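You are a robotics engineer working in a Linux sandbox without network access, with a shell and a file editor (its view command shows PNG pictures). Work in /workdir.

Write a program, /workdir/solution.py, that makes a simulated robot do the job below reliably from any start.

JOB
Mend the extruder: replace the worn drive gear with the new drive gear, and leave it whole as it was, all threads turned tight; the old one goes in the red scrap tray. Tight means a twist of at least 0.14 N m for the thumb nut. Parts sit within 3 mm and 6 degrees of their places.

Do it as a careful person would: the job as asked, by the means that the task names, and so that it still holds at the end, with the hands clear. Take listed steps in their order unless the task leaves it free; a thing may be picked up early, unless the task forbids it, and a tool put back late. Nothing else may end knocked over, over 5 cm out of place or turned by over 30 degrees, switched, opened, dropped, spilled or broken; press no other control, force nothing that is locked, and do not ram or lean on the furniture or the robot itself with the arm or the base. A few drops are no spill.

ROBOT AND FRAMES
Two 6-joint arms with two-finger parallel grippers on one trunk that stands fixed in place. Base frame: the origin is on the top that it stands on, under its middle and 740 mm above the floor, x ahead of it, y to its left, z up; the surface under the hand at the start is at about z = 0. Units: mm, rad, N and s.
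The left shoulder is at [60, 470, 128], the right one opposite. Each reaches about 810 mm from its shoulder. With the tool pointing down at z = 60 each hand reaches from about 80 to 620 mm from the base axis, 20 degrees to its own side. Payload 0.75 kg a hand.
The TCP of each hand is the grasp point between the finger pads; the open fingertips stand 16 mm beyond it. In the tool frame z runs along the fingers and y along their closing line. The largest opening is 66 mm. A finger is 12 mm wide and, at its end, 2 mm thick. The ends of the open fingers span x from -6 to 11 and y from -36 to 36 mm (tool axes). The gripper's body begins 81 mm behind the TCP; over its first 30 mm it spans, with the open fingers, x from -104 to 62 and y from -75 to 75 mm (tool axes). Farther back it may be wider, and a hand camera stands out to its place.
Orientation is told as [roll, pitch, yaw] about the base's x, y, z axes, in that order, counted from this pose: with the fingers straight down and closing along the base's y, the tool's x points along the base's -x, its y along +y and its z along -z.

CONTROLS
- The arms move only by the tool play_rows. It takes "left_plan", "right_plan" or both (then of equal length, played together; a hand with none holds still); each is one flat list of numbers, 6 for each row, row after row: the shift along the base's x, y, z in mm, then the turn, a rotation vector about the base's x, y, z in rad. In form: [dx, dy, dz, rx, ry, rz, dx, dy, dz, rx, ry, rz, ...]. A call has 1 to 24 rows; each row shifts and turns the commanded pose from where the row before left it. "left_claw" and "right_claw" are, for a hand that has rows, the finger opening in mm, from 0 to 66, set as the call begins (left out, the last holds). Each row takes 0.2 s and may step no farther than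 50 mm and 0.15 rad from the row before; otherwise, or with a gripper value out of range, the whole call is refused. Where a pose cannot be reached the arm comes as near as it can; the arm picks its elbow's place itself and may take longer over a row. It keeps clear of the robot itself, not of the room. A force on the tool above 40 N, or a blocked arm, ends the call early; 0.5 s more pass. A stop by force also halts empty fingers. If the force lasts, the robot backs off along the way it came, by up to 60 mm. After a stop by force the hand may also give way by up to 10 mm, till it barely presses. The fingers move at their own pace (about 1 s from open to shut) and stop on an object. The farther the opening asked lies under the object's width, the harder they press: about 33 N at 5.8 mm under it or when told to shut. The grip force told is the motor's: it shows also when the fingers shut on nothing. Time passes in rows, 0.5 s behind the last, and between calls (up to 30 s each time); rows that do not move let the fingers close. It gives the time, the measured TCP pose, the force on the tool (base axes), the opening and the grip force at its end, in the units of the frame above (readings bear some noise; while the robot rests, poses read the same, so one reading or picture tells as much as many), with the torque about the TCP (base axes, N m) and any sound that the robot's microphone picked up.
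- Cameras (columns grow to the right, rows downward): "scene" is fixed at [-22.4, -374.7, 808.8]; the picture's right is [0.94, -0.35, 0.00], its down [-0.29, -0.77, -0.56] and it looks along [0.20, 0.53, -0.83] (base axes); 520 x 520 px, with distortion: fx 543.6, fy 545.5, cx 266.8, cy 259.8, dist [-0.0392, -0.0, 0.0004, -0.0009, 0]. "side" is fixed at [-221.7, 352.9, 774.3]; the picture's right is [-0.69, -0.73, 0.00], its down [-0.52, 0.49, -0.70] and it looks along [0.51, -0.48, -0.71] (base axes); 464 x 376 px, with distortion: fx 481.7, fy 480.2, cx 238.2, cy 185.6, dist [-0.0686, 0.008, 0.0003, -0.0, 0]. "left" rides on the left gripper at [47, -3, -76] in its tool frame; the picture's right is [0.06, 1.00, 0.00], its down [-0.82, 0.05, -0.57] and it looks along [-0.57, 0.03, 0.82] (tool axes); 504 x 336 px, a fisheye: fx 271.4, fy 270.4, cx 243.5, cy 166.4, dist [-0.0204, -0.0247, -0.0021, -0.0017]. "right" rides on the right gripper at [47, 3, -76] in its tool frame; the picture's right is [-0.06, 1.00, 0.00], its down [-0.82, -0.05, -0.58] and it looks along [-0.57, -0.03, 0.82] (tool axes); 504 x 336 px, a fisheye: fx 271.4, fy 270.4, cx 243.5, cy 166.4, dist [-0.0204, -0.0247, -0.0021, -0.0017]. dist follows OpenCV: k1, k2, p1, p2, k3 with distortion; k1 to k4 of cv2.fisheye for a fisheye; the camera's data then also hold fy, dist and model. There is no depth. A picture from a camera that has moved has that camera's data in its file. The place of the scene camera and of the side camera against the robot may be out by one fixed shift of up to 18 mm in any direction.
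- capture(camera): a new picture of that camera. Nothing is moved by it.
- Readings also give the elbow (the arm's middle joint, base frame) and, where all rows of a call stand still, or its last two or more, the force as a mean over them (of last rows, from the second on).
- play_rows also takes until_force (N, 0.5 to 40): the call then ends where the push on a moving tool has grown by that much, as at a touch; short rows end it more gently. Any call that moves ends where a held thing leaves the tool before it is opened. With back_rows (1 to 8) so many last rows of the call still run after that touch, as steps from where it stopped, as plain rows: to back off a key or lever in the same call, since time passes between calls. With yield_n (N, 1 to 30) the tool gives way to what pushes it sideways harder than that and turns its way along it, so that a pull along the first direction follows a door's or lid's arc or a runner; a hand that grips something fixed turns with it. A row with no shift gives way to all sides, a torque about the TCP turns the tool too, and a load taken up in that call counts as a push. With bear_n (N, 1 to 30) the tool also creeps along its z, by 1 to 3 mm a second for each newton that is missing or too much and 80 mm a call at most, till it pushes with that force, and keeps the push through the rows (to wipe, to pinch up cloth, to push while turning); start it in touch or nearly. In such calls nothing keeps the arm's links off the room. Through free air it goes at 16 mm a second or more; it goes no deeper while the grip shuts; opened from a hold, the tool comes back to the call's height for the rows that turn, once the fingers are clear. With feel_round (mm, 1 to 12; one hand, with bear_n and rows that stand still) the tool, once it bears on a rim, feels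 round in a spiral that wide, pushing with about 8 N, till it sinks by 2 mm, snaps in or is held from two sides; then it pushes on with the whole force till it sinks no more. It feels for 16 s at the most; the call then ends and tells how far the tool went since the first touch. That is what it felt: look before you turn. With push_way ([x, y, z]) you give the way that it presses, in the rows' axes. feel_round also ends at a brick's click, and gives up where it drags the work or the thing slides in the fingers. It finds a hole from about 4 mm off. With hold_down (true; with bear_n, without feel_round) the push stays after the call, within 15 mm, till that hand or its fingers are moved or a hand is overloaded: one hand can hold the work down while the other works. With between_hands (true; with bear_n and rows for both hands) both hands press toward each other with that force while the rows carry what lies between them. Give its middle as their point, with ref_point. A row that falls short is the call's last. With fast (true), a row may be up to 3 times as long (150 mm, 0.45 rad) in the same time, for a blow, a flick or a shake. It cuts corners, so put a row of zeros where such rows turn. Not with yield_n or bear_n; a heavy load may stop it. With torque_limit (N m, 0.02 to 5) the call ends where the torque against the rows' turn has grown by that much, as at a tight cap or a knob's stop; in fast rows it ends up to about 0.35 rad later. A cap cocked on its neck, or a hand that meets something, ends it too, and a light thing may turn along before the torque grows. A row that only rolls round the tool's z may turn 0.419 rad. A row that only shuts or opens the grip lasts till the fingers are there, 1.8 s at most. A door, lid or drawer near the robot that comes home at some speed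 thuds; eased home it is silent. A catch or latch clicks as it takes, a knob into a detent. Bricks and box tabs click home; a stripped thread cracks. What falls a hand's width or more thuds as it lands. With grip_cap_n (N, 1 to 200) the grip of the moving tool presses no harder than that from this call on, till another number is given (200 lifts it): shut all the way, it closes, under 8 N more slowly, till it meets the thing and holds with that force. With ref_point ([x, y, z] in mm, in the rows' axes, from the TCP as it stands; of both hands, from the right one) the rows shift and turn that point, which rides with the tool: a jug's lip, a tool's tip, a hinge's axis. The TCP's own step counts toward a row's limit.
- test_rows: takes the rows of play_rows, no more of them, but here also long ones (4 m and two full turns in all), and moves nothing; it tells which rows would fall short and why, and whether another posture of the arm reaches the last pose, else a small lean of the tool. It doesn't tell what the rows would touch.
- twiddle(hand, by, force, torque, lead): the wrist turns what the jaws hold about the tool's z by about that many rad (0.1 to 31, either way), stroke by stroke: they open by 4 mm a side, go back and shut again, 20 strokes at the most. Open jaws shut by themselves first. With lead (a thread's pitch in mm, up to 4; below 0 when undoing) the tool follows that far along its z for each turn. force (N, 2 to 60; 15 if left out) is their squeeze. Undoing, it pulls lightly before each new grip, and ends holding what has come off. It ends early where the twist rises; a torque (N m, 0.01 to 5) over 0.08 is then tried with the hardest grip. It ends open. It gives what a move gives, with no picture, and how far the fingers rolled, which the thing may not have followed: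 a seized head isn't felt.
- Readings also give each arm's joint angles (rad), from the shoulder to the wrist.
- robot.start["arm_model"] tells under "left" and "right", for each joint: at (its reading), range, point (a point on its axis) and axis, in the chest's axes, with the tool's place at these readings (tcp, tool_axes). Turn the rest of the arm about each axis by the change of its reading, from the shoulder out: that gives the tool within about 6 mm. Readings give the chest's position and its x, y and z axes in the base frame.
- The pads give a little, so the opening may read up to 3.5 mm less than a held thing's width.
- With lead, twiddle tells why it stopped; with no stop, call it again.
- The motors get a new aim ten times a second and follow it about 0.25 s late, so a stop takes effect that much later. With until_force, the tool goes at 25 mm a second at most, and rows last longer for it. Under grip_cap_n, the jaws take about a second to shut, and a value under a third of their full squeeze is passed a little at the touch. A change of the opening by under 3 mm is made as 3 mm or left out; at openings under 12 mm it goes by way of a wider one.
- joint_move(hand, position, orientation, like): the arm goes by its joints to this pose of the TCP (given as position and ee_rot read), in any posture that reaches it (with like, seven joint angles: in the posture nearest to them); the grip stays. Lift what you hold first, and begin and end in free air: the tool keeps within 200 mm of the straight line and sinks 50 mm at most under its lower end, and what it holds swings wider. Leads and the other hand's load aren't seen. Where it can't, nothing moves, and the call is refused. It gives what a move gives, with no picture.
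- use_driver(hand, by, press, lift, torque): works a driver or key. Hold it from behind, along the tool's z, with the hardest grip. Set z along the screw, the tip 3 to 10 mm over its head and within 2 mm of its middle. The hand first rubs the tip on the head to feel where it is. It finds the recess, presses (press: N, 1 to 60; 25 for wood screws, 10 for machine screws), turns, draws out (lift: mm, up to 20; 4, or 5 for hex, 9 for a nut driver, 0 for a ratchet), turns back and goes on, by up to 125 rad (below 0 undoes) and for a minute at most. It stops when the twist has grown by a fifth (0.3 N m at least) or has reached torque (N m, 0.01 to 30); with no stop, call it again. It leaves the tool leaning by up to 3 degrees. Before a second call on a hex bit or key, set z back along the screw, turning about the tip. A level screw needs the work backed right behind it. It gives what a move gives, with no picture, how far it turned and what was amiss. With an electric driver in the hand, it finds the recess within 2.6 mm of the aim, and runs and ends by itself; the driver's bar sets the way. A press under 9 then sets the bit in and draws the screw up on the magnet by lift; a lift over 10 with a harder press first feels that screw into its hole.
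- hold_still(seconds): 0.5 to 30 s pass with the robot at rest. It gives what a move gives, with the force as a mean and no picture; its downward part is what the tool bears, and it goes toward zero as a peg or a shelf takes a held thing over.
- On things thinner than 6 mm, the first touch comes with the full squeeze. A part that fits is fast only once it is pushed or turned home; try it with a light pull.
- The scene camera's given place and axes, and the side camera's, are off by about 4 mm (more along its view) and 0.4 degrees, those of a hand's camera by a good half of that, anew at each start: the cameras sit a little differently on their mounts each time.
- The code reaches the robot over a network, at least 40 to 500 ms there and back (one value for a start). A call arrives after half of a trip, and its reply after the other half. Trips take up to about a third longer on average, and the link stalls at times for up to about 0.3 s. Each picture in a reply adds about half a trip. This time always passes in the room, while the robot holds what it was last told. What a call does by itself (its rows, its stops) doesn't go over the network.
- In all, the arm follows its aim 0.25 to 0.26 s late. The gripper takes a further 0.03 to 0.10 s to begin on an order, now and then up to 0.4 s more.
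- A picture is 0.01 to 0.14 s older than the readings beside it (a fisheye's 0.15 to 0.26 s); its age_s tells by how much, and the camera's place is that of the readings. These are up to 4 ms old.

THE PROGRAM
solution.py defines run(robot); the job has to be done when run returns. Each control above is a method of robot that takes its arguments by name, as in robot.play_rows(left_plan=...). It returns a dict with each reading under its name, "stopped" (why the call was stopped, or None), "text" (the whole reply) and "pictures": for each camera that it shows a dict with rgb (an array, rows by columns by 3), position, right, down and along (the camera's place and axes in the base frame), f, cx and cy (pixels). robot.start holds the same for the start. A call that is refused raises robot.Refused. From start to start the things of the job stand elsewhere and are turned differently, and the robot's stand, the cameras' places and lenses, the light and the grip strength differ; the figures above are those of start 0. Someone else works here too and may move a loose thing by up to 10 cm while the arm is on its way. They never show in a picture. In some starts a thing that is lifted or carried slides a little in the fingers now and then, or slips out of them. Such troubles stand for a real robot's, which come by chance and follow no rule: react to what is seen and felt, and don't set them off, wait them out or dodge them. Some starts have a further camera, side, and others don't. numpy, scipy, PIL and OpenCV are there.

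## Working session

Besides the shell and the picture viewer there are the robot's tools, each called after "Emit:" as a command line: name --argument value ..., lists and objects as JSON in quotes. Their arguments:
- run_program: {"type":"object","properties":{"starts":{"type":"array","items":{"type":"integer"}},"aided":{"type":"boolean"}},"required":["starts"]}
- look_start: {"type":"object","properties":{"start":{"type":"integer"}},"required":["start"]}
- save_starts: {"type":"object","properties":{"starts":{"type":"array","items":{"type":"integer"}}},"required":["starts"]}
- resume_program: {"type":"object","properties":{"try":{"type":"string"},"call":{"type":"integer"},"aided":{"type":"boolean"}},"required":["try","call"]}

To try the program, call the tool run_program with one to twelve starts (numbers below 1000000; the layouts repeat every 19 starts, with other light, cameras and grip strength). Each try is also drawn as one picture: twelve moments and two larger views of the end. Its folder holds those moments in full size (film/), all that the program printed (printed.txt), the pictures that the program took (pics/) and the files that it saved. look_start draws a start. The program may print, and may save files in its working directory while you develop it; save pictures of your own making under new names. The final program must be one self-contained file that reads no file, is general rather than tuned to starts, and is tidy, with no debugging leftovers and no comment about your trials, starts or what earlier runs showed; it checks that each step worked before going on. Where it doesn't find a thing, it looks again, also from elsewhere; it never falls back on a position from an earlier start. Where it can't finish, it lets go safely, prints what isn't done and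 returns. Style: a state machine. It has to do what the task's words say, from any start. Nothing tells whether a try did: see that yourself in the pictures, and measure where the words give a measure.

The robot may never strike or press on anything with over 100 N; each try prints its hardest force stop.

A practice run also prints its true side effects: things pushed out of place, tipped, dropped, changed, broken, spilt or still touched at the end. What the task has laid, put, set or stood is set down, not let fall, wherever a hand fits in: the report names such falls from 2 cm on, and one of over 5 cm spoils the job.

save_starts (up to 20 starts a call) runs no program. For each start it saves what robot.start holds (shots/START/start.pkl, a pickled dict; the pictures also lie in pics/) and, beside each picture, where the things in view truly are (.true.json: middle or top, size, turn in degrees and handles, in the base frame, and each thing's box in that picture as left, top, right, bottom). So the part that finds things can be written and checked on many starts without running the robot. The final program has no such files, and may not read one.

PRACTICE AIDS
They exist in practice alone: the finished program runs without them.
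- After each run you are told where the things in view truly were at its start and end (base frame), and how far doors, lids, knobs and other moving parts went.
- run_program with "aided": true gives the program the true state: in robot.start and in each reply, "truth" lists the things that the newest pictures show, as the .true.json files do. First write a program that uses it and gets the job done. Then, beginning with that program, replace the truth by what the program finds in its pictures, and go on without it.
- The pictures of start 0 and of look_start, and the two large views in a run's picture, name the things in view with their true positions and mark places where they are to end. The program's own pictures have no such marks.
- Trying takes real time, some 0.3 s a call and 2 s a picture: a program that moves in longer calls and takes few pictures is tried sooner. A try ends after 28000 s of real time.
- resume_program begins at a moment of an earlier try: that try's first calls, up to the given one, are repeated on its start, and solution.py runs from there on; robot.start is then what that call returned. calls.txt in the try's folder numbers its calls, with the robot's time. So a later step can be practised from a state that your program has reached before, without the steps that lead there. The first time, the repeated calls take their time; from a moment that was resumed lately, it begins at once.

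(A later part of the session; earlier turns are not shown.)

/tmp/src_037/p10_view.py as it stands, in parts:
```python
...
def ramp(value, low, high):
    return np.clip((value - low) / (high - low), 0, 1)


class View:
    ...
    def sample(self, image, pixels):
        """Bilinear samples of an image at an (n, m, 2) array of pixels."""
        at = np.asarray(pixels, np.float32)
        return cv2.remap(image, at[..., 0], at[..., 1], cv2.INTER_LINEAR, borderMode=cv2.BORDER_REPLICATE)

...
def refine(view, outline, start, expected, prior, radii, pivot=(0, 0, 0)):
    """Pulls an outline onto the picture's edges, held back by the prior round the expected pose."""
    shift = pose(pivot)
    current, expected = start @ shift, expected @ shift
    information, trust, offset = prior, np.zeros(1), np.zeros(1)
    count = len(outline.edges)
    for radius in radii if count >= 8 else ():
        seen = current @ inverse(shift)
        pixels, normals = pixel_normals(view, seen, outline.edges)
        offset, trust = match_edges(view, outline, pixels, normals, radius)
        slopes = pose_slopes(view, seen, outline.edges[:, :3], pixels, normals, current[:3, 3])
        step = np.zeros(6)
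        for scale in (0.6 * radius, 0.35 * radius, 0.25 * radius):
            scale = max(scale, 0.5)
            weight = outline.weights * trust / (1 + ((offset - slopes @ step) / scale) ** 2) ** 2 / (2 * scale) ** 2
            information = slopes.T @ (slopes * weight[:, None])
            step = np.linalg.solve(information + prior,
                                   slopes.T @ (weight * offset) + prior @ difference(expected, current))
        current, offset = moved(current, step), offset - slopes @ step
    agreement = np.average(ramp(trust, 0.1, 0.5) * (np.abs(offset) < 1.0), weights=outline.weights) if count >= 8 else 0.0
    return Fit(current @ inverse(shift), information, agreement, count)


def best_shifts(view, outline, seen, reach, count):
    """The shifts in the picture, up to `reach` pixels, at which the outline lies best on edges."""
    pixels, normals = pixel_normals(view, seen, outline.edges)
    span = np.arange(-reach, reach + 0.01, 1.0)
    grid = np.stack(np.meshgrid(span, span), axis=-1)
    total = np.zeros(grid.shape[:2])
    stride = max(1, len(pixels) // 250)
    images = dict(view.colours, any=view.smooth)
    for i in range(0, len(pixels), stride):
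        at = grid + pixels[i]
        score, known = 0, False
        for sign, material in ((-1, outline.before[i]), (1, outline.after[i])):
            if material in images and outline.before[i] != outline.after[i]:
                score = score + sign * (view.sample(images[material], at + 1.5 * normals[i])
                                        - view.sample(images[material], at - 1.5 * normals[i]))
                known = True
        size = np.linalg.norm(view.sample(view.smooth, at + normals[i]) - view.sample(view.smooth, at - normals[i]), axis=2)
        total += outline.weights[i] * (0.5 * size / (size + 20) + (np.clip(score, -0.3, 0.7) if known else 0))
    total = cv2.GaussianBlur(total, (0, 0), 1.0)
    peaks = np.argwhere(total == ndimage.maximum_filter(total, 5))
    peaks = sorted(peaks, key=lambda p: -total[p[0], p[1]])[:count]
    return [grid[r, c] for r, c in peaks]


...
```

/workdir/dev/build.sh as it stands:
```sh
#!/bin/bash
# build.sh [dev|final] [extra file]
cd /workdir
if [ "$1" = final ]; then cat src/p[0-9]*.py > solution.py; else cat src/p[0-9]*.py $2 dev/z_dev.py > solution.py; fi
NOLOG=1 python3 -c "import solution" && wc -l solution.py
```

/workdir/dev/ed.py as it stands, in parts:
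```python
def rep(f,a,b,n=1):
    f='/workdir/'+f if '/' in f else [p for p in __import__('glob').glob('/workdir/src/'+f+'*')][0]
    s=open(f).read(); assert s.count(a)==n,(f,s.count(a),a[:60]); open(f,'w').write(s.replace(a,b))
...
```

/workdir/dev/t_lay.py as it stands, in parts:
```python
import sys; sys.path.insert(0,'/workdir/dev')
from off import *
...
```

```bash
cd /workdir; cat > /tmp/e.py <<'EOF'
import sys; sys.path.insert(0,'/workdir/dev')
from ed import *
rep('p10','''    agreement = np.average(ramp(trust, 0.1, 0.5) * (np.abs(offset) < 1.0), weights=outline.weights) if count >= 8 else 0.0
''','''    on_edge = ramp(trust, 0.1, 0.5) * (np.abs(offset) < 1.0)
    agreement = np.average(on_edge, weights=outline.weights) if count >= 8 else 0.0
''')
rep('p10','''        size = np.linalg.norm(view.sample(view.smooth, at + normals[i]) - view.sample(view.smooth, at - normals[i]), axis=2)
''','''        change = view.sample(view.smooth, at + normals[i]) - view.sample(view.smooth, at - normals[i])
        size = np.linalg.norm(change, axis=2)
''')
EOF
python3 /tmp/e.py; cat src/p10_view.py | sed -n 1,372p; sed -n 405,425p src/p10_view.py
```

```text
# ---------------------------------------------------------------- pictures

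def ramp(value, low, high):
    return np.clip((value - low) / (high - low), 0, 1)


class View:
    """One picture with its lens; `told` is the camera's pose as the robot gives it."""

    def __init__(self, picture):
        self.rgb = np.asarray(picture["rgb"], np.float32)
        self.height, self.width = self.rgb.shape[:2]
        self.focal = np.array([picture["f"], picture.get("fy", picture["f"])], float)
        self.centre = np.array([picture["cx"], picture["cy"]], float)
        self.dist = np.asarray(picture.get("dist", np.zeros(5)), float)
        self.fisheye = picture.get("model") == "fisheye"
        axes = np.c_[picture["right"], picture["down"], picture["along"]]
        self.told = pose(picture["position"], nearest_rotation(axes))
        self.smooth = cv2.GaussianBlur(self.rgb, (0, 0), 0.6)
        rows, columns = np.mgrid[:self.height, :self.width]
        self.hidden = self.fisheye & (np.hypot(columns - self.centre[0], rows - self.centre[1]) > 0.98 * self.focal[0])
        self.masked = np.zeros((self.height, self.width), np.float32)
        self.colours = self.colour_maps()

    def project(self, X):
        X = np.atleast_2d(X)
        k = self.dist
        if self.fisheye:
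            r = np.hypot(X[:, 0], X[:, 1]) + 1e-12
            angle = np.minimum(np.arctan2(r, X[:, 2]), 1.3)
            a2 = angle * angle
            flat = X[:, :2] * (angle * (1 + a2 * (k[0] + a2 * (k[1] + a2 * (k[2] + a2 * k[3])))) / r)[:, None]
        else:
            x, y = (X[:, :2] / np.maximum(X[:, 2:], 1e-6)).T
            r2 = np.minimum(x * x + y * y, 1.5)
            s = 1 + r2 * (k[0] + r2 * (k[1] + r2 * k[4]))
            flat = np.c_[x * s + 2 * k[2] * x * y + k[3] * (r2 + 2 * x * x),
                         y * s + k[2] * (r2 + 2 * y * y) + 2 * k[3] * x * y]
        return flat * self.focal + self.centre

    def rays(self, pixels):
        flat = (np.atleast_2d(np.asarray(pixels, float)) - self.centre) / self.focal
        k = self.dist
        if self.fisheye:
            r = np.linalg.norm(flat, axis=1) + 1e-12
            angle = r.copy()
            for _ in range(8):
                a2 = np.minimum(angle * angle, 1.7)
                angle = r / (1 + a2 * (k[0] + a2 * (k[1] + a2 * (k[2] + a2 * k[3]))))
            return np.c_[flat * (np.sin(angle) / r)[:, None], np.cos(angle)]
        plain = cv2.undistortPoints(flat[:, None], np.eye(3), k)[:, 0]
        return unit(np.c_[plain, np.ones(len(plain))])

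    def sample(self, image, pixels):
        """Bilinear samples of an image at an (n, m, 2) array of pixels."""
        at = np.asarray(pixels, np.float32)
        return cv2.remap(image, at[..., 0], at[..., 1], cv2.INTER_LINEAR, borderMode=cv2.BORDER_REPLICATE)

    def shows(self, pixels, margin=3):
        u, v = np.round(pixels).astype(int).T
        inside = (u >= margin) & (v >= margin) & (u < self.width - margin) & (v < self.height - margin)
        return inside & ~self.hidden[np.clip(v, 0, self.height - 1), np.clip(u, 0, self.width - 1)]

    def colour_maps(self):
        """How much each pixel looks like each material, from 0 to 1."""
        log = np.log(self.smooth + 10)
        red, green, blue = log[..., 0], log[..., 1], log[..., 2]
        light = np.log(self.smooth.max(axis=2) + 10)
        mat = (blue - red > -0.08) & (blue - red < 0.55) & (light > np.percentile(light, 35))
        self.mat = np.median(log[mat] if mat.sum() > 500 else log.reshape(-1, 3), axis=0)
        rg, bg = red - green, blue - green
        bright, glare = light - self.mat.max(), ramp(self.smooth[..., 0], 243, 253)
        bluer, plain = blue - red - (self.mat[2] - self.mat[0]), ramp(-np.abs(red - blue), -0.5, -0.3)
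        return {
            "blue": ramp(bluer, 0.2, 0.55) * ramp(bg, 0.15, 0.3),
            "red": ramp(rg, 0.3, 0.6) * ramp(bg, -0.45, -0.25),
            "orange": np.maximum(ramp(rg, 0.1, 0.25) * ramp(-bg, 0.15, 0.35), glare * ramp(red - blue, 0.15, 0.33)),
            "gold": ramp(-bg, 0.15, 0.45) * ramp(-rg, -0.55, -0.35),
            "teal": ramp(-rg, 0.3, 0.55) * ramp(-bg, -0.25, -0.1),
            "black": 1.5 * ramp(-bright, -0.2, 1.2),
            "soot": ramp(-bright, -0.2, 0.6) * ramp(-bluer, 0.03, 0.25) * ramp(bluer, -0.85, -0.55),
            "hole": -bright,
            "white": 1.2 * plain * ramp(bright, -0.4, 0.6),
            "chalk": plain * (0.84 * ramp(bright, -0.4, 0.6) + ramp(-bluer, 0.03, 0.2) * ramp(bright, -1.1, -0.7)),
        }

    def mask(self, points, margin):
        """Keeps the convex outline of these points, in the camera's frame, out of top views."""
        outline = cv2.convexHull(self.project(points).astype(np.int32))
        cv2.fillConvexPoly(self.masked, outline, 1.0)
        cv2.polylines(self.masked, [outline], True, 1.0, 2 * margin + 1)

    def bare(self):
        """1 where the picture shows the plain mat, else 0."""
        log = np.log(cv2.GaussianBlur(self.rgb, (0, 0), 1.0) + 10) - self.mat
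        light = log.mean(axis=2)
        tint = np.linalg.norm(log - light[..., None], axis=2)
        edge = np.hypot(*[np.abs(cv2.Sobel(log, -1, i, 1 - i)).max(axis=2) for i in (0, 1)]) / 8
        return ((light > -0.7) & (light < 0.45) & (tint < 0.12) & (edge < 0.025)).astype(np.float32)


class TopView:
    """A picture laid flat on a level plane over the bench."""

    CELL = 2.0
    GRID = np.stack(np.meshgrid(np.arange(-140, 560, CELL), np.arange(-460, 460, CELL), indexing="ij"), axis=-1)

    def __init__(self, view, camera, height):
        points = np.dstack([self.GRID, np.full(self.GRID.shape[:2], height)]).reshape(-1, 3)
        local = place(inverse(camera), points)
        pixels = view.project(local)
        inside = (view.shows(pixels) & (unit(local)[:, 2] > 0.5)).reshape(self.GRID.shape[:2])
        self.view, self.pixels = view, pixels.reshape(self.GRID.shape)
        self.steepness = ((camera[2, 3] - height) / np.linalg.norm(local, axis=1)).reshape(inside.shape)
        self.seen = inside & (self.steepness > 0.42) & (view.sample(view.masked, self.pixels) == 0)

    def of(self, image):
        return self.view.sample(image, self.pixels) * self.seen

    @classmethod
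    def cells(cls, points):
        index = np.round((np.asarray(points)[..., :2] - cls.GRID[0, 0]) / cls.CELL).astype(int)
        return tuple(np.moveaxis(np.clip(index, 0, np.array(cls.GRID.shape[:2]) - 1), -1, 0))

    @classmethod
    def round(cls, point, radius):
        return np.linalg.norm(cls.GRID - point[:2], axis=2) < radius

    @classmethod
    def mean(cls, image, radius, inner=-1):
        """The mean over a disc, or a ring, round each cell."""
        span = np.arange(-np.ceil(radius / cls.CELL), np.ceil(radius / cls.CELL) + 1) * cls.CELL
        distance = np.hypot(*np.meshgrid(span, span))
        kernel = ((distance <= radius) & (distance > inner)).astype(np.float32)
        return cv2.filter2D(image.astype(np.float32), -1, kernel / kernel.sum())

    @classmethod
    def peaks(cls, image, least, count):
        image = cv2.GaussianBlur(image.astype(np.float32), (0, 0), 1.0)
        found = np.argwhere((image == ndimage.maximum_filter(image, 9)) & (image > least))
        return [cls.GRID[i, j] for i, j in sorted(found, key=lambda cell: -image[cell[0], cell[1]])[:count]]


# ---------------------------------------------------------------- shapes

class Shape:
    """A rigid thing made of boxes (material, x0, x1, y0, y1, z0, z1), upright rods
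    (material, x, y, radius, z0, z1) and round marks on level faces (material, x, y, radius, z).
    Solids of the material "cover" only hide what lies behind them."""

    def __init__(self, boxes=(), rods=(), marks=(), spacing=1.2):
        self.boxes, self.rods, self.marks, self.spacing = list(boxes), list(rods), list(marks), spacing
        self.materials = [solid[0] for solid in self.boxes + self.rods + self.marks]
        self.box_array = np.array([b[1:] for b in self.boxes], float).reshape(-1, 3, 2)
        self.rod_array = np.array([r[1:] for r in self.rods], float).reshape(-1, 5)
        self.fixed_edges = None

    def __add__(self, other):
        return Shape(self.boxes + other.boxes, self.rods + other.rods, self.marks + other.marks, self.spacing)

    def shifted(self, x, y, z):
        return Shape([(m, a + x, b + x, c + y, d + y, e + z, f + z) for m, a, b, c, d, e, f in self.boxes],
                     [(m, a + x, b + y, r, e + z, f + z) for m, a, b, r, e, f in self.rods],
                     [(m, a + x, b + y, r, e + z) for m, a, b, r, e in self.marks], self.spacing)

    def line(self, a, b):
        a, b = np.asarray(a, float), np.asarray(b, float)
        count = max(1, int(np.linalg.norm(b - a) / self.spacing))
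        points = a + (b - a) * ((np.arange(count) + 0.5) / count)[:, None]
        return np.c_[points, np.tile(unit(b - a), (count, 1))]

    def circle(self, x, y, radius, z):
        angle = np.linspace(0, 2 * np.pi, max(16, int(2 * np.pi * radius / self.spacing)), endpoint=False)
        c, s, one = np.cos(angle), np.sin(angle), np.ones_like(angle)
        return np.c_[x + radius * c, y + radius * s, z * one, -s, c, 0 * one]

    def edges(self, eye):
        """Points and tangents, as rows of six, along every edge and outline seen from `eye`."""
        if self.fixed_edges is None:
            found = [self.circle(*mark[1:]) for mark in self.marks]
            for box, limits in zip(self.boxes, self.box_array):
                for axis in range(3 if box[0] != "cover" else 0):
                    for i in (0, 1):
                        for j in (0, 1):
                            ends = np.zeros((2, 3))
                            ends[:, axis] = limits[axis]
                            ends[:, (axis + 1) % 3] = limits[(axis + 1) % 3, i]
                            ends[:, (axis + 2) % 3] = limits[(axis + 2) % 3, j]
                            found.append(self.line(*ends))
            for material, x, y, radius, low, high in self.rods:
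                if material != "cover":
                    found += [self.circle(x, y, radius, low), self.circle(x, y, radius, high)]
            self.fixed_edges = found
        found = list(self.fixed_edges)
        for material, x, y, radius, low, high in self.rods:
            distance = np.hypot(eye[0] - x, eye[1] - y)
            if material != "cover" and distance > radius * 1.2:
                for sign in (-1, 1):
                    angle = np.arctan2(eye[1] - y, eye[0] - x) + sign * np.arccos(radius / distance)
                    u, v = x + radius * np.cos(angle), y + radius * np.sin(angle)
                    found.append(self.line((u, v, low), (u, v, high)))
        return np.vstack(found)

    def distance(self, points):
        """How far the nearest of the points lies outside the shape; below 0 if inside."""
        gaps = [np.abs(points[:, None] - self.box_array.mean(axis=2)) - np.ptp(self.box_array, axis=2) / 2]
        for _, x, y, radius, low, high in self.rods:
            across = np.hypot(points[:, 0] - x, points[:, 1] - y) - radius
            along = np.abs(points[:, 2] - (low + high) / 2) - (high - low) / 2
            gaps.append(np.c_[across, along, np.minimum(across, 0)][:, None])
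        gaps = np.concatenate(gaps, axis=1)
        return (np.linalg.norm(np.maximum(gaps, 0), axis=2) + np.minimum(gaps.max(axis=2), 0)).min()

    def cast(self, eye, rays):
        """For each ray: the distance to the first hit, the solid (-1 for none) and its face."""
        count = len(rays)
        safe = np.where(np.abs(rays) < 1e-9, 1e-9, rays)
        reach, faces = [np.full((count, 1), 1e8)], [np.zeros((count, 1), int)]
        if self.boxes:
            t = (self.box_array[None] - eye[None, None, :, None]) / safe[:, None, :, None]
            enter, leave = np.minimum(t[..., 0], t[..., 1]), np.maximum(t[..., 0], t[..., 1]).min(axis=2)
            first = enter.max(axis=2)
            reach.append(np.where((first < leave) & (first > 0), first, 1e9))
            faces.append(enter.argmax(axis=2))
        if self.rods:
            x, y, radius, low, high = self.rod_array.T
            dx, dy = eye[0] - x, eye[1] - y
            a = safe[:, :1] ** 2 + safe[:, 1:2] ** 2
            b = safe[:, :1] * dx + safe[:, 1:2] * dy
            root = b * b - a * (dx * dx + dy * dy - radius ** 2)
            half = np.sqrt(np.maximum(root, 0))
            t0, t1 = (low - eye[2]) / safe[:, 2:], (high - eye[2]) / safe[:, 2:]
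            wall, cap = (-b - half) / a, np.minimum(t0, t1)
            first, leave = np.maximum(wall, cap), np.minimum((-b + half) / a, np.maximum(t0, t1))
            reach.append(np.where((root > 0) & (first < leave) & (first > 0), first, 1e9))
            faces.append(np.where(cap > wall, 2, 3))
        reach, faces = np.hstack(reach), np.hstack(faces)
        column, rows = reach.argmin(axis=1), np.arange(count)
        distance, face, solid = reach[rows, column], faces[rows, column], column - 1
        hit = eye + rays * distance[:, None]
        for i, (_, x, y, radius, z) in enumerate(self.marks):
            on = (np.abs(hit[:, 2] - z) < 0.05) & (np.hypot(hit[:, 0] - x, hit[:, 1] - y) < radius)
            solid[on] = len(self.boxes) + len(self.rods) + i
        return distance, solid, face


class Hull:
    """A convex body that hides what lies behind it."""

    def __init__(self, corners):
        self.planes = ConvexHull(corners).equations

    def cast(self, eye, rays):
        slope = rays @ self.planes[:, :3].T
        t = -(self.planes[:, :3] @ eye + self.planes[:, 3]) / np.where(np.abs(slope) < 1e-9, 1e-9, slope)
        enter, leave = np.where(slope < 0, t, 0).max(axis=1), np.where(slope >= 0, t, 1e9).min(axis=1)
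        return (np.where(enter < leave, enter, 1e9),)


class Outline:
    """The edges of a shape that a camera should see, with the materials on their two sides."""

    def __init__(self, view, shape, seen, covers=()):
        back = inverse(seen)
        eye = back[:3, 3]
        edges = shape.edges(eye)
        pixels, normals = pixel_normals(view, seen, edges)
        keep = view.shows(pixels) & (place(seen, edges[:, :3])[:, 2] > 10)
        edges, pixels, normals = edges[keep], pixels[keep], normals[keep]
        own = np.linalg.norm(edges[:, :3] - eye, axis=1)
        keep = shape.cast(eye, unit(edges[:, :3] - eye))[0] > own - 0.4
        edges, pixels, normals, own = edges[keep], pixels[keep], normals[keep], own[keep]
        names = np.array(shape.materials + ["ground"])
        sides, keep = [], np.ones(len(edges), bool)
        for offset in (-0.4, 0.4, -2.4, 2.4):
            rays = view.rays(pixels + offset * normals)
            distance, solid, face = shape.cast(eye, rays @ back[:3, :3].T)
            sides.append((names[solid], face, distance))
            for cover, where in covers:
                local = inverse(where)
                wide = view.rays(pixels + 1.5 * offset * normals) @ local[:3, :3].T
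                keep &= cover.cast(local[:3, 3], wide)[0] > own + 1

        def alike(a, b):
            return (a[0] == b[0]) & (a[1] == b[1])

        keep &= ~alike(sides[0], sides[1])
        for material, _, distance in sides:
            keep &= ~((material == "cover") & (distance < own + 3))
        self.edges = edges[keep]
        self.before, self.after = sides[0][0][keep], sides[1][0][keep]
        clear = (alike(sides[0], sides[2]) & alike(sides[1], sides[3]))[keep]
        self.weights = np.where(clear, 1.0, 0.3) * np.where(self.before == self.after, 0.5, 1.0)


def pixel_normals(view, seen, edges):
    pixels = view.project(place(seen, edges[:, :3]))
    along = unit(view.project(place(seen, edges[:, :3] + 0.05 * edges[:, 3:])) - pixels)
    return pixels, np.c_[-along[:, 1], along[:, 0]]


def edge_strength(view, outline, pixels, normals, offsets):
    """How well the picture shows the expected edge at each offset along each normal."""
    at = pixels[:, None] + normals[:, None] * offsets[None, :, None]
    across, along = normals[:, None], np.c_[normals[:, 1], -normals[:, 0]][:, None]
    step = sum(view.sample(view.smooth, at + 0.7 * across + k * along)
               - view.sample(view.smooth, at - 0.7 * across + k * along) for k in (-1, 0, 1)) / 3
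    size = np.linalg.norm(step, axis=2)
    level = np.linalg.norm(view.sample(view.smooth, at), axis=2)
    agreement, known = np.full_like(size, -1), np.zeros(len(pixels), bool)
    for material, colour in view.colours.items():
        sign = (outline.after == material).astype(float) - (outline.before == material)
        rows = sign != 0
        if rows.any():
            change = (view.sample(colour, at[rows] + 2 * across[rows])
                      - view.sample(colour, at[rows] - 2 * across[rows]))
            agreement[rows] = np.maximum(agreement[rows], sign[rows, None] * change)
            known |= rows
    fitting = np.where(known[:, None], 0.1 + 0.9 * ramp(agreement, -0.1, 0.4), 0.6)
    return size, fitting * size / (size + 5 + 0.04 * level)


def match_edges(view, outline, pixels, normals, radius):
    """The offset along each normal to the most likely edge, and the trust in it from 0 to 1."""
    offsets = np.arange(-np.ceil(radius) - 1, np.ceil(radius) + 1.01, 0.5)
    size, strength = edge_strength(view, outline, pixels, normals, offsets)
    left, middle, right = size[:, :-2], size[:, 1:-1], size[:, 2:]
    score = np.where((middle >= left) & (middle > right), strength[:, 1:-1], 0)
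    best = (score * np.exp(-0.5 * (offsets[1:-1] / (0.7 * radius)) ** 2)).argmax(axis=1)
    rows = np.arange(len(pixels))
    a, b, c = left[rows, best], middle[rows, best], right[rows, best]
    finer = np.clip(0.5 * (a - c) / np.minimum(a - 2 * b + c, -1e-6), -0.5, 0.5)
    return offsets[1:-1][best] + 0.5 * finer, score[rows, best]


def pose_slopes(view, seen, points, pixels, normals, pivot):
    """The change of each edge's offset with a shift of the shape and with a turn about the pivot."""
    X = place(seen, points)
    gradient = np.stack([((view.project(X + 0.01 * e) - pixels) * normals).sum(axis=1) / 0.01
                         for e in np.eye(3)], axis=1)
    return np.c_[gradient, np.cross(X - pivot, gradient)]


class Fit:
    """A shape's pose in a camera's frame, how well it is known, and the share of edges that agree."""

    def __init__(self, seen, information, agreement, count):
        self.seen, self.information, self.agreement, self.count = seen, information, agreement, count


def doubt(shift, tilt, axes):
    """Information matrix for deviations (mm, degrees) that are given along the columns of `axes`."""
    sigma = np.r_[np.broadcast_to(shift, 3), np.broadcast_to(tilt, 3) * DEG]
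    both = np.kron(np.eye(2), axes)
    return both @ np.diag(sigma ** -2.0) @ both.T


def refine(view, outline, start, expected, prior, radii, pivot=(0, 0, 0)):
    """Pulls an outline onto the picture's edges, held back by the prior round the expected pose."""
    shift = pose(pivot)
    current, expected = start @ shift, expected @ shift
    information, trust, offset = prior, np.zeros(1), np.zeros(1)
    count = len(outline.edges)
    for radius in radii if count >= 8 else ():
        seen = current @ inverse(shift)
        pixels, normals = pixel_normals(view, seen, outline.edges)
        offset, trust = match_edges(view, outline, pixels, normals, radius)
        slopes = pose_slopes(view, seen, outline.edges[:, :3], pixels, normals, current[:3, 3])
        step = np.zeros(6)
        for scale in (0.6 * radius, 0.35 * radius, 0.25 * radius):
            scale = max(scale, 0.5)
    return [grid[r, c] for r, c in peaks]


def fit_shape(view, shape, expected, prior, reach=0, covers=(), pivot=(0, 0, 0)):
    """Finds a shape near its expected pose in the camera's frame, searching `reach` pixels round;
    a wide search also tries it turned a little."""
    starts, middle = [], place(expected, pivot)
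    for spin in (0, -8, 8) if reach > 20 else (0,):
        start = expected @ pose(rotation=yaw_turn(spin * DEG))
        outline = Outline(view, shape, start, covers)
        shifts = best_shifts(view, outline, start, reach, 2) if reach and len(outline.edges) >= 8 else [0]
        starts += [pose(view.rays(view.project(middle) + shift)[0] * np.linalg.norm(middle) - middle) @ start
                   for shift in shifts]
    fits = []
    for start in starts:
        rough = refine(view, Outline(view, shape, start, covers) if reach else outline,
                       start, expected, prior, (6, 5, 4, 3) if reach > 8 else (4, 3), pivot)
        fits.append(refine(view, Outline(view, shape, rough.seen, covers),
                           rough.seen, expected, prior, (3, 2, 2), pivot))
    return max(fits, key=lambda fit: fit.agreement)
```

```bash
cd /workdir; dev/build.sh final; awk 'length>120' solution.py | wc -l; grep -n "squeeze\|self.text\|truth\|open(" solution.py | head; python3 - <<'EOF'
import ast,re,collections
s=open('/workdir/solution.py').read()
t=ast.parse(s)
names=collections.Counter(re.findall(r'[A-Za-z_]\w*',s))
for n in ast.walk(t):
    if isinstance(n,(ast.FunctionDef,ast.ClassDef)) and names[n.name]<2: print('unused',n.name)
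    if isinstance(n,ast.Name) and isinstance(n.ctx,ast.Store) and names[n.id]<2: print('once',n.id)
    if isinstance(n,ast.Attribute) and isinstance(n.ctx,ast.Store):
        if not any(isinstance(m,ast.Attribute) and m.attr==n.attr and isinstance(m.ctx,ast.Load) for m in ast.walk(t)): print('attr unread',n.attr)
EOF
rm -rf /tmp/src_037; cp -r src /tmp/src_037
```

```text
2113 solution.py
0
721:        self.stopped, self.text = reply["stopped"], reply["text"]
779:            self.fell_short |= "out of reach" in self.text
unused __add__
```

Emit:
run_program --starts '[200,201,202,203,204,205,206,207,208,209,210,211]' --aided false

```text
start 200: the program ran to its end; ended at 1773 s after 1200 calls; force stops 0; side effects: none; picture: runs/037_start200/film.png
truly, at the start (base frame, mm): new drive gear middle [230.0, 148.0, 7.0], turned -119.0 degrees; heat sink middle [255.0, 80.0, 58.0], turned -90.0 degrees; spacer middle [275.0, 60.0, 69.0], turned -90.0 degrees; spacer middle [235.0, 100.0, 69.0], turned -90.0 degrees; cooling fan middle [255.0, 80.0, 80.0], turned -90.0 degrees; thumb nut middle [275.0, 60.0, 93.0], turned -90.0 degrees; thumb nut middle [235.0, 100.0, 93.0], turned -90.0 degrees; red scrap tray top [161.0, -100.0, 4.0], turned -96.0 degrees; scrap tray middle [161.0, -100.0, 14.0], turned -96.0 degrees; extruder leaflet middle [584.0, 113.0, 133.0], turned -81.0 degrees
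truly, at the end (base frame, mm): new drive gear middle [255.0, 80.0, 40.0], turned -40.0 degrees; heat sink middle [255.0, 79.0, 58.0], turned -90.0 degrees; spacer middle [276.0, 59.0, 69.0], turned -90.0 degrees; spacer middle [235.0, 100.0, 69.0], turned -89.0 degrees; cooling fan middle [255.0, 79.0, 80.0], turned -90.0 degrees; thumb nut middle [275.0, 60.0, 93.0], turned 74.0 degrees; thumb nut middle [235.0, 100.0, 93.0], turned 79.0 degrees; worn drive gear middle [160.0, -103.0, 13.0], turned -85.0 degrees; red scrap tray top [161.0, -100.0, 4.0], turned -96.0 degrees; scrap tray middle [161.0, -100.0, 14.0], turned -96.0 degrees; spider abdomen middle [274.0, -694.0, 54.0], turned 0.0 degrees; extruder leaflet middle [584.0, 113.0, 133.0], turned -81.0 degrees
The new gear is fitted, the extruder is whole and tight, and the worn gear lies in the tray.

start 201: the program ran to its end; ended at 1577 s after 1067 calls; force stops 0; side effects: none; picture: runs/037_start201/film.png
truly, at the start (base frame, mm): new drive gear middle [170.0, 69.0, 9.0], turned -173.0 degrees; heat sink middle [255.0, -20.0, 58.0], turned -90.0 degrees; spacer middle [275.0, -40.0, 69.0], turned -90.0 degrees; spacer middle [235.0, 0.0, 69.0], turned -90.0 degrees; cooling fan middle [255.0, -20.0, 80.0], turned -90.0 degrees; thumb nut middle [275.0, -40.0, 93.0], turned -90.0 degrees; thumb nut middle [235.0, 0.0, 93.0], turned -90.0 degrees; worn drive gear middle [255.0, -20.0, 40.0], turned -90.0 degrees; red scrap tray top [360.0, 13.0, 4.0], turned 50.0 degrees; scrap tray middle [360.0, 13.0, 14.0], turned 50.0 degrees; extruder leaflet middle [577.0, 48.0, 133.0], turned -84.0 degrees; oil can middle [650.0, -320.0, 93.0], turned -70.0 degrees
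truly, at the end (base frame, mm): new drive gear middle [255.0, -20.0, 40.0], turned -141.0 degrees; heat sink middle [254.0, -21.0, 58.0], turned -90.0 degrees; spacer middle [275.0, -40.0, 69.0], turned -90.0 degrees; spacer middle [235.0, 1.0, 69.0], turned -90.0 degrees; cooling fan middle [256.0, -19.0, 80.0], turned -90.0 degrees; thumb nut middle [275.0, -40.0, 93.0], turned 153.0 degrees; thumb nut middle [235.0, 0.0, 93.0], turned -138.0 degrees; worn drive gear middle [344.0, -9.0, 13.0], turned -152.0 degrees; red scrap tray top [360.0, 13.0, 4.0], turned 50.0 degrees; scrap tray middle [360.0, 13.0, 14.0], turned 50.0 degrees
The new gear is fitted, the extruder is whole and tight, and the worn gear lies in the tray.

start 202: the program ran to its end; ended at 1549 s after 958 calls; force stops 0; side effects: none; picture: runs/037_start202/film.png
truly, at the start (base frame, mm): new drive gear middle [122.0, -79.0, 9.0], turned 0.0 degrees; heat sink middle [205.0, -20.0, 58.0], turned -90.0 degrees; spacer middle [225.0, -40.0, 69.0], turned -90.0 degrees; spacer middle [185.0, 0.0, 69.0], turned -90.0 degrees; cooling fan middle [205.0, -20.0, 80.0], turned -90.0 degrees; thumb nut middle [225.0, -40.0, 93.0], turned -90.0 degrees; thumb nut middle [185.0, 0.0, 93.0], turned -90.0 degrees; red scrap tray top [100.0, -168.0, 4.0], turned -104.0 degrees; extruder leaflet middle [459.0, 97.0, 133.0], turned -107.0 degrees; scrap tray middle [100.0, -168.0, 14.0], turned -104.0 degrees; oil can middle [600.0, -320.0, 93.0], turned -70.0 degrees
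truly, at the end (base frame, mm): new drive gear middle [205.0, -20.0, 40.0], turned 47.0 degrees; heat sink middle [205.0, -19.0, 58.0], turned -90.0 degrees; spacer middle [225.0, -39.0, 69.0], turned -90.0 degrees; spacer middle [185.0, 1.0, 69.0], turned -90.0 degrees; cooling fan middle [205.0, -19.0, 80.0], turned -90.0 degrees; thumb nut middle [225.0, -40.0, 93.0], turned 120.0 degrees; thumb nut middle [185.0, 0.0, 93.0], turned 121.0 degrees; worn drive gear middle [102.0, -170.0, 13.0], turned -54.0 degrees; red scrap tray top [100.0, -168.0, 4.0], turned -104.0 degrees; scrap tray middle [100.0, -168.0, 14.0], turned -104.0 degrees; extruder leaflet middle [459.0, 97.0, 133.0], turned -107.0 degrees; oil can middle [600.0, -320.0, 93.0], turned -70.0 degrees
The new gear is fitted, the extruder is whole and tight, and the worn gear lies in the tray.

start 203: the program ran to its end; ended at 1408 s after 1017 calls; force stops 0; side effects: none; picture: runs/037_start203/film.png
truly, at the start (base frame, mm): new drive gear middle [199.0, -121.0, 9.0], turned -27.0 degrees; heat sink middle [155.0, -20.0, 58.0], turned -90.0 degrees; spacer middle [175.0, -40.0, 69.0], turned -90.0 degrees; spacer middle [135.0, 0.0, 69.0], turned -90.0 degrees; cooling fan middle [155.0, -20.0, 80.0], turned -90.0 degrees; thumb nut middle [175.0, -40.0, 93.0], turned -90.0 degrees; thumb nut middle [135.0, 0.0, 93.0], turned -90.0 degrees; worn drive gear middle [155.0, -20.0, 40.0], turned -90.0 degrees; red scrap tray top [135.0, -243.0, 4.0], turned -70.0 degrees; scrap tray middle [135.0, -243.0, 14.0], turned -70.0 degrees; oil can middle [550.0, -320.0, 93.0], turned -70.0 degrees; extruder leaflet middle [430.0, 69.0, 133.0], turned -98.0 degrees
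truly, at the end (base frame, mm): new drive gear middle [155.0, -20.0, 40.0], turned 52.0 degrees; heat sink middle [156.0, -20.0, 58.0], turned -90.0 degrees; spacer middle [175.0, -39.0, 69.0], turned -122.0 degrees; spacer middle [136.0, 1.0, 69.0], turned -90.0 degrees; cooling fan middle [155.0, -20.0, 80.0], turned -90.0 degrees; thumb nut middle [175.0, -40.0, 93.0], turned 108.0 degrees; thumb nut middle [135.0, 0.0, 93.0], turned -56.0 degrees; worn drive gear middle [135.0, -244.0, 13.0], turned -152.0 degrees; red scrap tray top [135.0, -243.0, 4.0], turned -70.0 degrees; scrap tray middle [135.0, -243.0, 14.0], turned -70.0 degrees; extruder leaflet middle [430.0, 69.0, 133.0], turned -98.0 degrees; oil can middle [550.0, -320.0, 93.0], turned -70.0 degrees
The new gear is fitted, the extruder is whole and tight, and the worn gear lies in the tray.

start 204: the program ran to its end; ended at 1487 s after 990 calls; force stops 0; side effects: none; picture: runs/037_start204/film.png
truly, at the start (base frame, mm): new drive gear middle [124.0, 147.0, 9.0], turned -146.0 degrees; heat sink middle [255.0, 80.0, 58.0], turned -90.0 degrees; spacer middle [275.0, 60.0, 69.0], turned -90.0 degrees; spacer middle [235.0, 100.0, 69.0], turned -90.0 degrees; cooling fan middle [255.0, 80.0, 80.0], turned -90.0 degrees; thumb nut middle [275.0, 60.0, 93.0], turned -90.0 degrees; thumb nut middle [235.0, 100.0, 93.0], turned -90.0 degrees; red scrap tray top [316.0, -153.0, 4.0], turned -107.0 degrees; extruder leaflet middle [458.0, 172.0, 133.0], turned -97.0 degrees; scrap tray middle [316.0, -153.0, 14.0], turned -107.0 degrees
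truly, at the end (base frame, mm): new drive gear middle [255.0, 80.0, 40.0], turned -118.0 degrees; heat sink middle [256.0, 80.0, 58.0], turned -90.0 degrees; spacer middle [275.0, 60.0, 69.0], turned -90.0 degrees; spacer middle [234.0, 100.0, 69.0], turned -89.0 degrees; cooling fan middle [255.0, 79.0, 80.0], turned -90.0 degrees; thumb nut middle [275.0, 60.0, 93.0], turned 74.0 degrees; thumb nut middle [235.0, 100.0, 93.0], turned 66.0 degrees; worn drive gear middle [315.0, -153.0, 13.0], turned -51.0 degrees; red scrap tray top [316.0, -153.0, 4.0], turned -107.0 degrees; scrap tray middle [316.0, -153.0, 14.0], turned -107.0 degrees; extruder leaflet middle [458.0, 172.0, 133.0], turned -97.0 degrees; spider abdomen middle [274.0, -694.0, 54.0], turned 0.0 degrees
The new gear is fitted, the extruder is whole and tight, and the worn gear lies in the tray.

start 205: the program ran to its end; ended at 1402 s after 989 calls; force stops 0; side effects: none; picture: runs/037_start205/film.png
truly, at the start (base frame, mm): new drive gear middle [344.0, 153.0, 9.0], turned 80.0 degrees; heat sink middle [255.0, 30.0, 58.0], turned -90.0 degrees; spacer middle [235.0, 50.0, 69.0], turned -90.0 degrees; cooling fan middle [255.0, 30.0, 80.0], turned -90.0 degrees; thumb nut middle [275.0, 10.0, 93.0], turned -90.0 degrees; thumb nut middle [235.0, 50.0, 93.0], turned -90.0 degrees; red scrap tray top [342.0, -106.0, 4.0], turned -117.0 degrees; scrap tray middle [342.0, -106.0, 14.0], turned -117.0 degrees; extruder leaflet middle [560.0, 62.0, 133.0], turned -82.0 degrees
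truly, at the end (base frame, mm): new drive gear middle [255.0, 30.0, 40.0], turned 108.0 degrees; heat sink middle [256.0, 29.0, 58.0], turned -90.0 degrees; spacer middle [235.0, 50.0, 69.0], turned -90.0 degrees; cooling fan middle [255.0, 29.0, 80.0], turned -90.0 degrees; thumb nut middle [275.0, 10.0, 93.0], turned 71.0 degrees; thumb nut middle [235.0, 50.0, 93.0], turned 73.0 degrees; worn drive gear middle [339.0, -108.0, 13.0], turned -85.0 degrees; red scrap tray top [342.0, -105.0, 4.0], turned -117.0 degrees; scrap tray middle [342.0, -105.0, 14.0], turned -117.0 degrees; extruder leaflet middle [560.0, 62.0, 133.0], turned -82.0 degrees; spider abdomen middle [273.0, -744.0, 54.0], turned 0.0 degrees
The new gear is fitted, the extruder is whole and tight, and the worn gear lies in the tray.

start 206: the program ran to its end; ended at 1544 s after 994 calls; force stops 0; side effects: none; picture: runs/037_start206/film.png
truly, at the start (base frame, mm): new drive gear middle [325.0, 180.0, 9.0], turned -139.0 degrees; heat sink middle [255.0, -20.0, 58.0], turned -90.0 degrees; spacer middle [275.0, -40.0, 69.0], turned -90.0 degrees; spacer middle [235.0, 0.0, 69.0], turned -90.0 degrees; cooling fan middle [255.0, -20.0, 80.0], turned -90.0 degrees; thumb nut middle [275.0, -40.0, 93.0], turned -90.0 degrees; thumb nut middle [235.0, 0.0, 93.0], turned -90.0 degrees; red scrap tray top [235.0, -164.0, 4.0], turned 60.0 degrees; scrap tray middle [235.0, -164.0, 14.0], turned 60.0 degrees; extruder leaflet middle [491.0, 24.0, 133.0], turned -83.0 degrees; oil can middle [650.0, -320.0, 93.0], turned -70.0 degrees
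truly, at the end (base frame, mm): new drive gear middle [255.0, -20.0, 40.0], turned -39.0 degrees; heat sink middle [255.0, -19.0, 58.0], turned -90.0 degrees; spacer middle [276.0, -40.0, 69.0], turned -93.0 degrees; spacer middle [236.0, 0.0, 69.0], turned -81.0 degrees; cooling fan middle [255.0, -19.0, 80.0], turned -90.0 degrees; thumb nut middle [275.0, -40.0, 93.0], turned 118.0 degrees; thumb nut middle [235.0, 0.0, 93.0], turned 108.0 degrees; worn drive gear middle [237.0, -163.0, 13.0], turned -71.0 degrees; red scrap tray top [236.0, -163.0, 4.0], turned 60.0 degrees; scrap tray middle [236.0, -163.0, 14.0], turned 60.0 degrees; extruder leaflet middle [491.0, 24.0, 133.0], turned -83.0 degrees
The new gear is fitted, the extruder is whole and tight, and the worn gear lies in the tray.

start 207: the program ran to its end; ended at 1476 s after 965 calls; force stops 0; side effects: none; picture: runs/037_start207/film.png
truly, at the start (base frame, mm): new drive gear middle [152.0, 47.0, 9.0], turned 113.0 degrees; heat sink middle [255.0, 80.0, 58.0], turned -90.0 degrees; spacer middle [275.0, 60.0, 69.0], turned -90.0 degrees; spacer middle [235.0, 100.0, 69.0], turned -90.0 degrees; cooling fan middle [255.0, 80.0, 80.0], turned -90.0 degrees; thumb nut middle [275.0, 60.0, 93.0], turned -90.0 degrees; thumb nut middle [235.0, 100.0, 93.0], turned -90.0 degrees; red scrap tray top [213.0, -47.0, 4.0], turned 66.0 degrees; scrap tray middle [213.0, -47.0, 14.0], turned 66.0 degrees; extruder leaflet middle [583.0, 117.0, 133.0], turned -90.0 degrees; oil can middle [650.0, -220.0, 93.0], turned -70.0 degrees
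truly, at the end (base frame, mm): new drive gear middle [255.0, 80.0, 40.0], turned 126.0 degrees; heat sink middle [254.0, 81.0, 58.0], turned -90.0 degrees; spacer middle [275.0, 60.0, 69.0], turned -93.0 degrees; spacer middle [235.0, 99.0, 69.0], turned -86.0 degrees; cooling fan middle [254.0, 81.0, 80.0], turned -90.0 degrees; thumb nut middle [275.0, 60.0, 93.0], turned 23.0 degrees; thumb nut middle [235.0, 100.0, 93.0], turned 70.0 degrees; worn drive gear middle [214.0, -51.0, 13.0], turned -70.0 degrees; red scrap tray top [213.0, -47.0, 4.0], turned 66.0 degrees; scrap tray middle [213.0, -47.0, 14.0], turned 66.0 degrees; spider abdomen middle [273.0, -694.0, 54.0], turned 0.0 degrees; extruder leaflet middle [583.0, 117.0, 133.0], turned -90.0 degrees
The new gear is fitted, the extruder is whole and tight, and the worn gear lies in the tray.

start 208: the program ran to its end; ended at 1495 s after 1000 calls; force stops 0; side effects: none; picture: runs/037_start208/film.png
truly, at the start (base frame, mm): new drive gear middle [230.0, 28.0, 9.0], turned -5.0 degrees; heat sink middle [155.0, 80.0, 58.0], turned -90.0 degrees; spacer middle [175.0, 60.0, 69.0], turned -90.0 degrees; spacer middle [135.0, 100.0, 69.0], turned -90.0 degrees; cooling fan middle [155.0, 80.0, 80.0], turned -90.0 degrees; thumb nut middle [175.0, 60.0, 93.0], turned -90.0 degrees; thumb nut middle [135.0, 100.0, 93.0], turned -90.0 degrees; red scrap tray top [141.0, -121.0, 4.0], turned -149.0 degrees; extruder leaflet middle [404.0, 203.0, 133.0], turned -91.0 degrees; scrap tray middle [141.0, -121.0, 14.0], turned -149.0 degrees; oil can middle [550.0, -220.0, 93.0], turned -70.0 degrees
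truly, at the end (base frame, mm): new drive gear middle [155.0, 80.0, 40.0], turned 22.0 degrees; heat sink middle [155.0, 79.0, 58.0], turned -90.0 degrees; spacer middle [175.0, 59.0, 69.0], turned 35.0 degrees; spacer middle [135.0, 99.0, 69.0], turned -96.0 degrees; cooling fan middle [156.0, 79.0, 80.0], turned -90.0 degrees; thumb nut middle [175.0, 60.0, 93.0], turned 117.0 degrees; thumb nut middle [135.0, 100.0, 93.0], turned 108.0 degrees; worn drive gear middle [140.0, -122.0, 13.0], turned -54.0 degrees; red scrap tray top [141.0, -121.0, 4.0], turned -149.0 degrees; extruder leaflet middle [404.0, 203.0, 133.0], turned -91.0 degrees; scrap tray middle [141.0, -121.0, 14.0], turned -149.0 degrees; oil can middle [550.0, -220.0, 93.0], turned -70.0 degrees; spider abdomen middle [173.0, -694.0, 54.0], turned 0.0 degrees
The new gear is fitted, the extruder is whole and tight, and the worn gear lies in the tray.

start 209: the program ran to its end; ended at 1667 s after 1081 calls; force stops 0; side effects: none; picture: runs/037_start209/film.png
truly, at the start (base frame, mm): new drive gear middle [245.0, 106.0, 9.0], turned -60.0 degrees; heat sink middle [155.0, -20.0, 58.0], turned -90.0 degrees; spacer middle [175.0, -40.0, 69.0], turned -90.0 degrees; spacer middle [135.0, 0.0, 69.0], turned -90.0 degrees; cooling fan middle [155.0, -20.0, 80.0], turned -90.0 degrees; thumb nut middle [175.0, -40.0, 93.0], turned -90.0 degrees; thumb nut middle [135.0, 0.0, 93.0], turned -90.0 degrees; red scrap tray top [246.0, -87.0, 4.0], turned -38.0 degrees; extruder leaflet middle [452.0, 64.0, 133.0], turned -84.0 degrees; scrap tray middle [246.0, -87.0, 14.0], turned -38.0 degrees; oil can middle [550.0, -320.0, 93.0], turned -70.0 degrees
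truly, at the end (base frame, mm): new drive gear middle [155.0, -20.0, 40.0], turned -39.0 degrees; heat sink middle [156.0, -20.0, 58.0], turned -90.0 degrees; spacer middle [176.0, -40.0, 69.0], turned -100.0 degrees; spacer middle [135.0, 1.0, 69.0], turned -90.0 degrees; cooling fan middle [156.0, -19.0, 80.0], turned -90.0 degrees; thumb nut middle [175.0, -40.0, 93.0], turned 116.0 degrees; thumb nut middle [135.0, 0.0, 93.0], turned -150.0 degrees; worn drive gear middle [248.0, -88.0, 13.0], turned -133.0 degrees; red scrap tray top [246.0, -87.0, 4.0], turned -38.0 degrees; scrap tray middle [246.0, -87.0, 14.0], turned -38.0 degrees; extruder leaflet middle [452.0, 64.0, 133.0], turned -84.0 degrees; oil can middle [550.0, -320.0, 93.0], turned -70.0 degrees
The new gear is fitted, the extruder is whole and tight, and the worn gear lies in the tray.

start 210: the program ran to its end; ended at 1682 s after 991 calls; force stops 0; side effects: none; picture: runs/037_start210/film.png
truly, at the start (base frame, mm): new drive gear middle [339.0, 45.0, 9.0], turned -137.0 degrees; heat sink middle [255.0, 30.0, 58.0], turned -90.0 degrees; spacer middle [275.0, 10.0, 69.0], turned -90.0 degrees; spacer middle [235.0, 50.0, 69.0], turned -90.0 degrees; cooling fan middle [255.0, 30.0, 80.0], turned -90.0 degrees; thumb nut middle [275.0, 10.0, 93.0], turned -90.0 degrees; thumb nut middle [235.0, 50.0, 93.0], turned -90.0 degrees; red scrap tray top [134.0, -49.0, 4.0], turned -120.0 degrees; extruder leaflet middle [509.0, 111.0, 133.0], turned -80.0 degrees; scrap tray middle [134.0, -49.0, 14.0], turned -120.0 degrees; oil can middle [650.0, -270.0, 93.0], turned -70.0 degrees
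truly, at the end (base frame, mm): new drive gear middle [255.0, 30.0, 40.0], turned -84.0 degrees; heat sink middle [256.0, 29.0, 58.0], turned -90.0 degrees; spacer middle [276.0, 9.0, 69.0], turned -91.0 degrees; spacer middle [236.0, 49.0, 69.0], turned -90.0 degrees; cooling fan middle [256.0, 29.0, 80.0], turned -90.0 degrees; thumb nut middle [275.0, 10.0, 93.0], turned 66.0 degrees; thumb nut middle [235.0, 50.0, 93.0], turned 72.0 degrees; worn drive gear middle [133.0, -48.0, 13.0], turned -71.0 degrees; red scrap tray top [134.0, -49.0, 4.0], turned -120.0 degrees; scrap tray middle [134.0, -49.0, 14.0], turned -120.0 degrees; extruder leaflet middle [509.0, 111.0, 133.0], turned -80.0 degrees
The new gear is fitted, the extruder is whole and tight, and the worn gear lies in the tray.

start 211: the program ran to its end; ended at 1615 s after 961 calls; force stops 0; side effects: none; picture: runs/037_start211/film.png
truly, at the start (base frame, mm): new drive gear middle [98.0, -105.0, 9.0], turned -117.0 degrees; heat sink middle [255.0, -20.0, 58.0], turned -90.0 degrees; spacer middle [275.0, -40.0, 69.0], turned -90.0 degrees; spacer middle [235.0, 0.0, 69.0], turned -90.0 degrees; cooling fan middle [255.0, -20.0, 80.0], turned -90.0 degrees; thumb nut middle [275.0, -40.0, 93.0], turned -90.0 degrees; thumb nut middle [235.0, 0.0, 93.0], turned -90.0 degrees; red scrap tray top [368.0, -98.0, 4.0], turned -103.0 degrees; extruder leaflet middle [543.0, 37.0, 133.0], turned -87.0 degrees; scrap tray middle [368.0, -98.0, 14.0], turned -103.0 degrees
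truly, at the end (base frame, mm): new drive gear middle [255.0, -20.0, 40.0], turned -38.0 degrees; heat sink middle [254.0, -20.0, 58.0], turned -90.0 degrees; spacer middle [275.0, -39.0, 69.0], turned -91.0 degrees; spacer middle [235.0, 1.0, 69.0], turned -93.0 degrees; cooling fan middle [255.0, -21.0, 80.0], turned -90.0 degrees; thumb nut middle [275.0, -40.0, 93.0], turned 145.0 degrees; thumb nut middle [235.0, 0.0, 93.0], turned 118.0 degrees; worn drive gear middle [369.0, -97.0, 13.0], turned -50.0 degrees; red scrap tray top [368.0, -98.0, 4.0], turned -103.0 degrees; scrap tray middle [368.0, -98.0, 14.0], turned -103.0 degrees; extruder leaflet middle [543.0, 37.0, 133.0], turned -87.0 degrees
The new gear is fitted, the extruder is whole and tight, and the worn gear lies in the tray.
```

```bash
cd /workdir; ls runs/037_start200 | head; ls runs/037_start200/film | head -20; ls runs/037_start200/pics | wc -l; head -c 1500 runs/037_start200/calls.txt; echo; tail -n 5 runs/037_start200/calls.txt | cut -c1-400
```

```text
calls.txt
film
film.png
pics
printed.txt
solution.py
00_0s.png
01_46s.png
02_94s.png
03_162s.png
04_249s.png
05_391s.png
06_599s.png
07_771s.png
08_954s.png
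09_1180s.png
10_1467s.png
11_1773s.png
364
1 0.9 s joint_move
2 5.2 s play_rows
3 6.3 s hold_still
4 6.3 s capture
5 8.6 s joint_move
6 13.9 s play_rows
7 15.3 s play_rows
8 16.4 s hold_still
9 16.4 s capture
10 17.6 s capture
11 17.8 s capture
12 18.6 s play_rows
13 19.6 s hold_still
14 19.7 s capture
15 20.5 s play_rows
16 21.3 s play_rows
17 22.4 s hold_still
18 22.4 s capture
19 23.6 s play_rows
20 26.2 s play_rows
21 27.3 s hold_still
22 27.3 s capture
23 30.1 s play_rows
24 31.1 s hold_still
25 31.2 s capture
26 32.8 s hold_still
27 32.8 s capture
28 35.2 s play_rows
29 36.2 s hold_still
30 36.3 s capture
31 39.2 s play_rows
32 40.2 s hold_still
33 40.3 s capture
34 42.8 s play_rows
35 43.8 s hold_still
36 43.9 s capture
37 46.4 s play_rows
38 47.5 s hold_still
39 47.5 s capture
40 49.3 s play_rows
41 53.3 s play_rows
42 54.4 s hold_still
43 54.4 s capture
44 57.3 s play_rows
45 58.3 s hold_still
46 58.4 s capture
47 60.4 s play_rows
48 61.5 s hold_still
49 61.5 s capture
50 64.1 s play_rows
51 65.2 s hold_still
52 65.2 s capture
53 67.6 s play_rows
54 68.7 s hold_still
55 68.7 s capture
56 71.2 s play_rows
57 72.3 s hold_still
58 72.3 s capture
59 76.8 s play_rows
60 80.7 s play_rows
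61 81.8 s hold_still
62 81.8 s capture
63 83.6 s play_rows
64 85.4 s play_rows
65 86.5 s hold_still
66 86.5 s capture
67 88.2 s play_rows
68 89.6 s play_rows
69 91.0 s play_rows
70 92.9 s play_rows
71 94.3 s play_rows
72 97.7 s play_rows
73 99.7 s play_rows
74 100.6 s play_rows
75 101.4 s play_rows
76 102.4 s play_rows
77 103.7 s p
1196 1768.7 s hold_still
1197 1768.8 s capture
1198 1771.8 s play_rows
1199 1772.6 s play_rows
1200 1773.3 s play_rows
```

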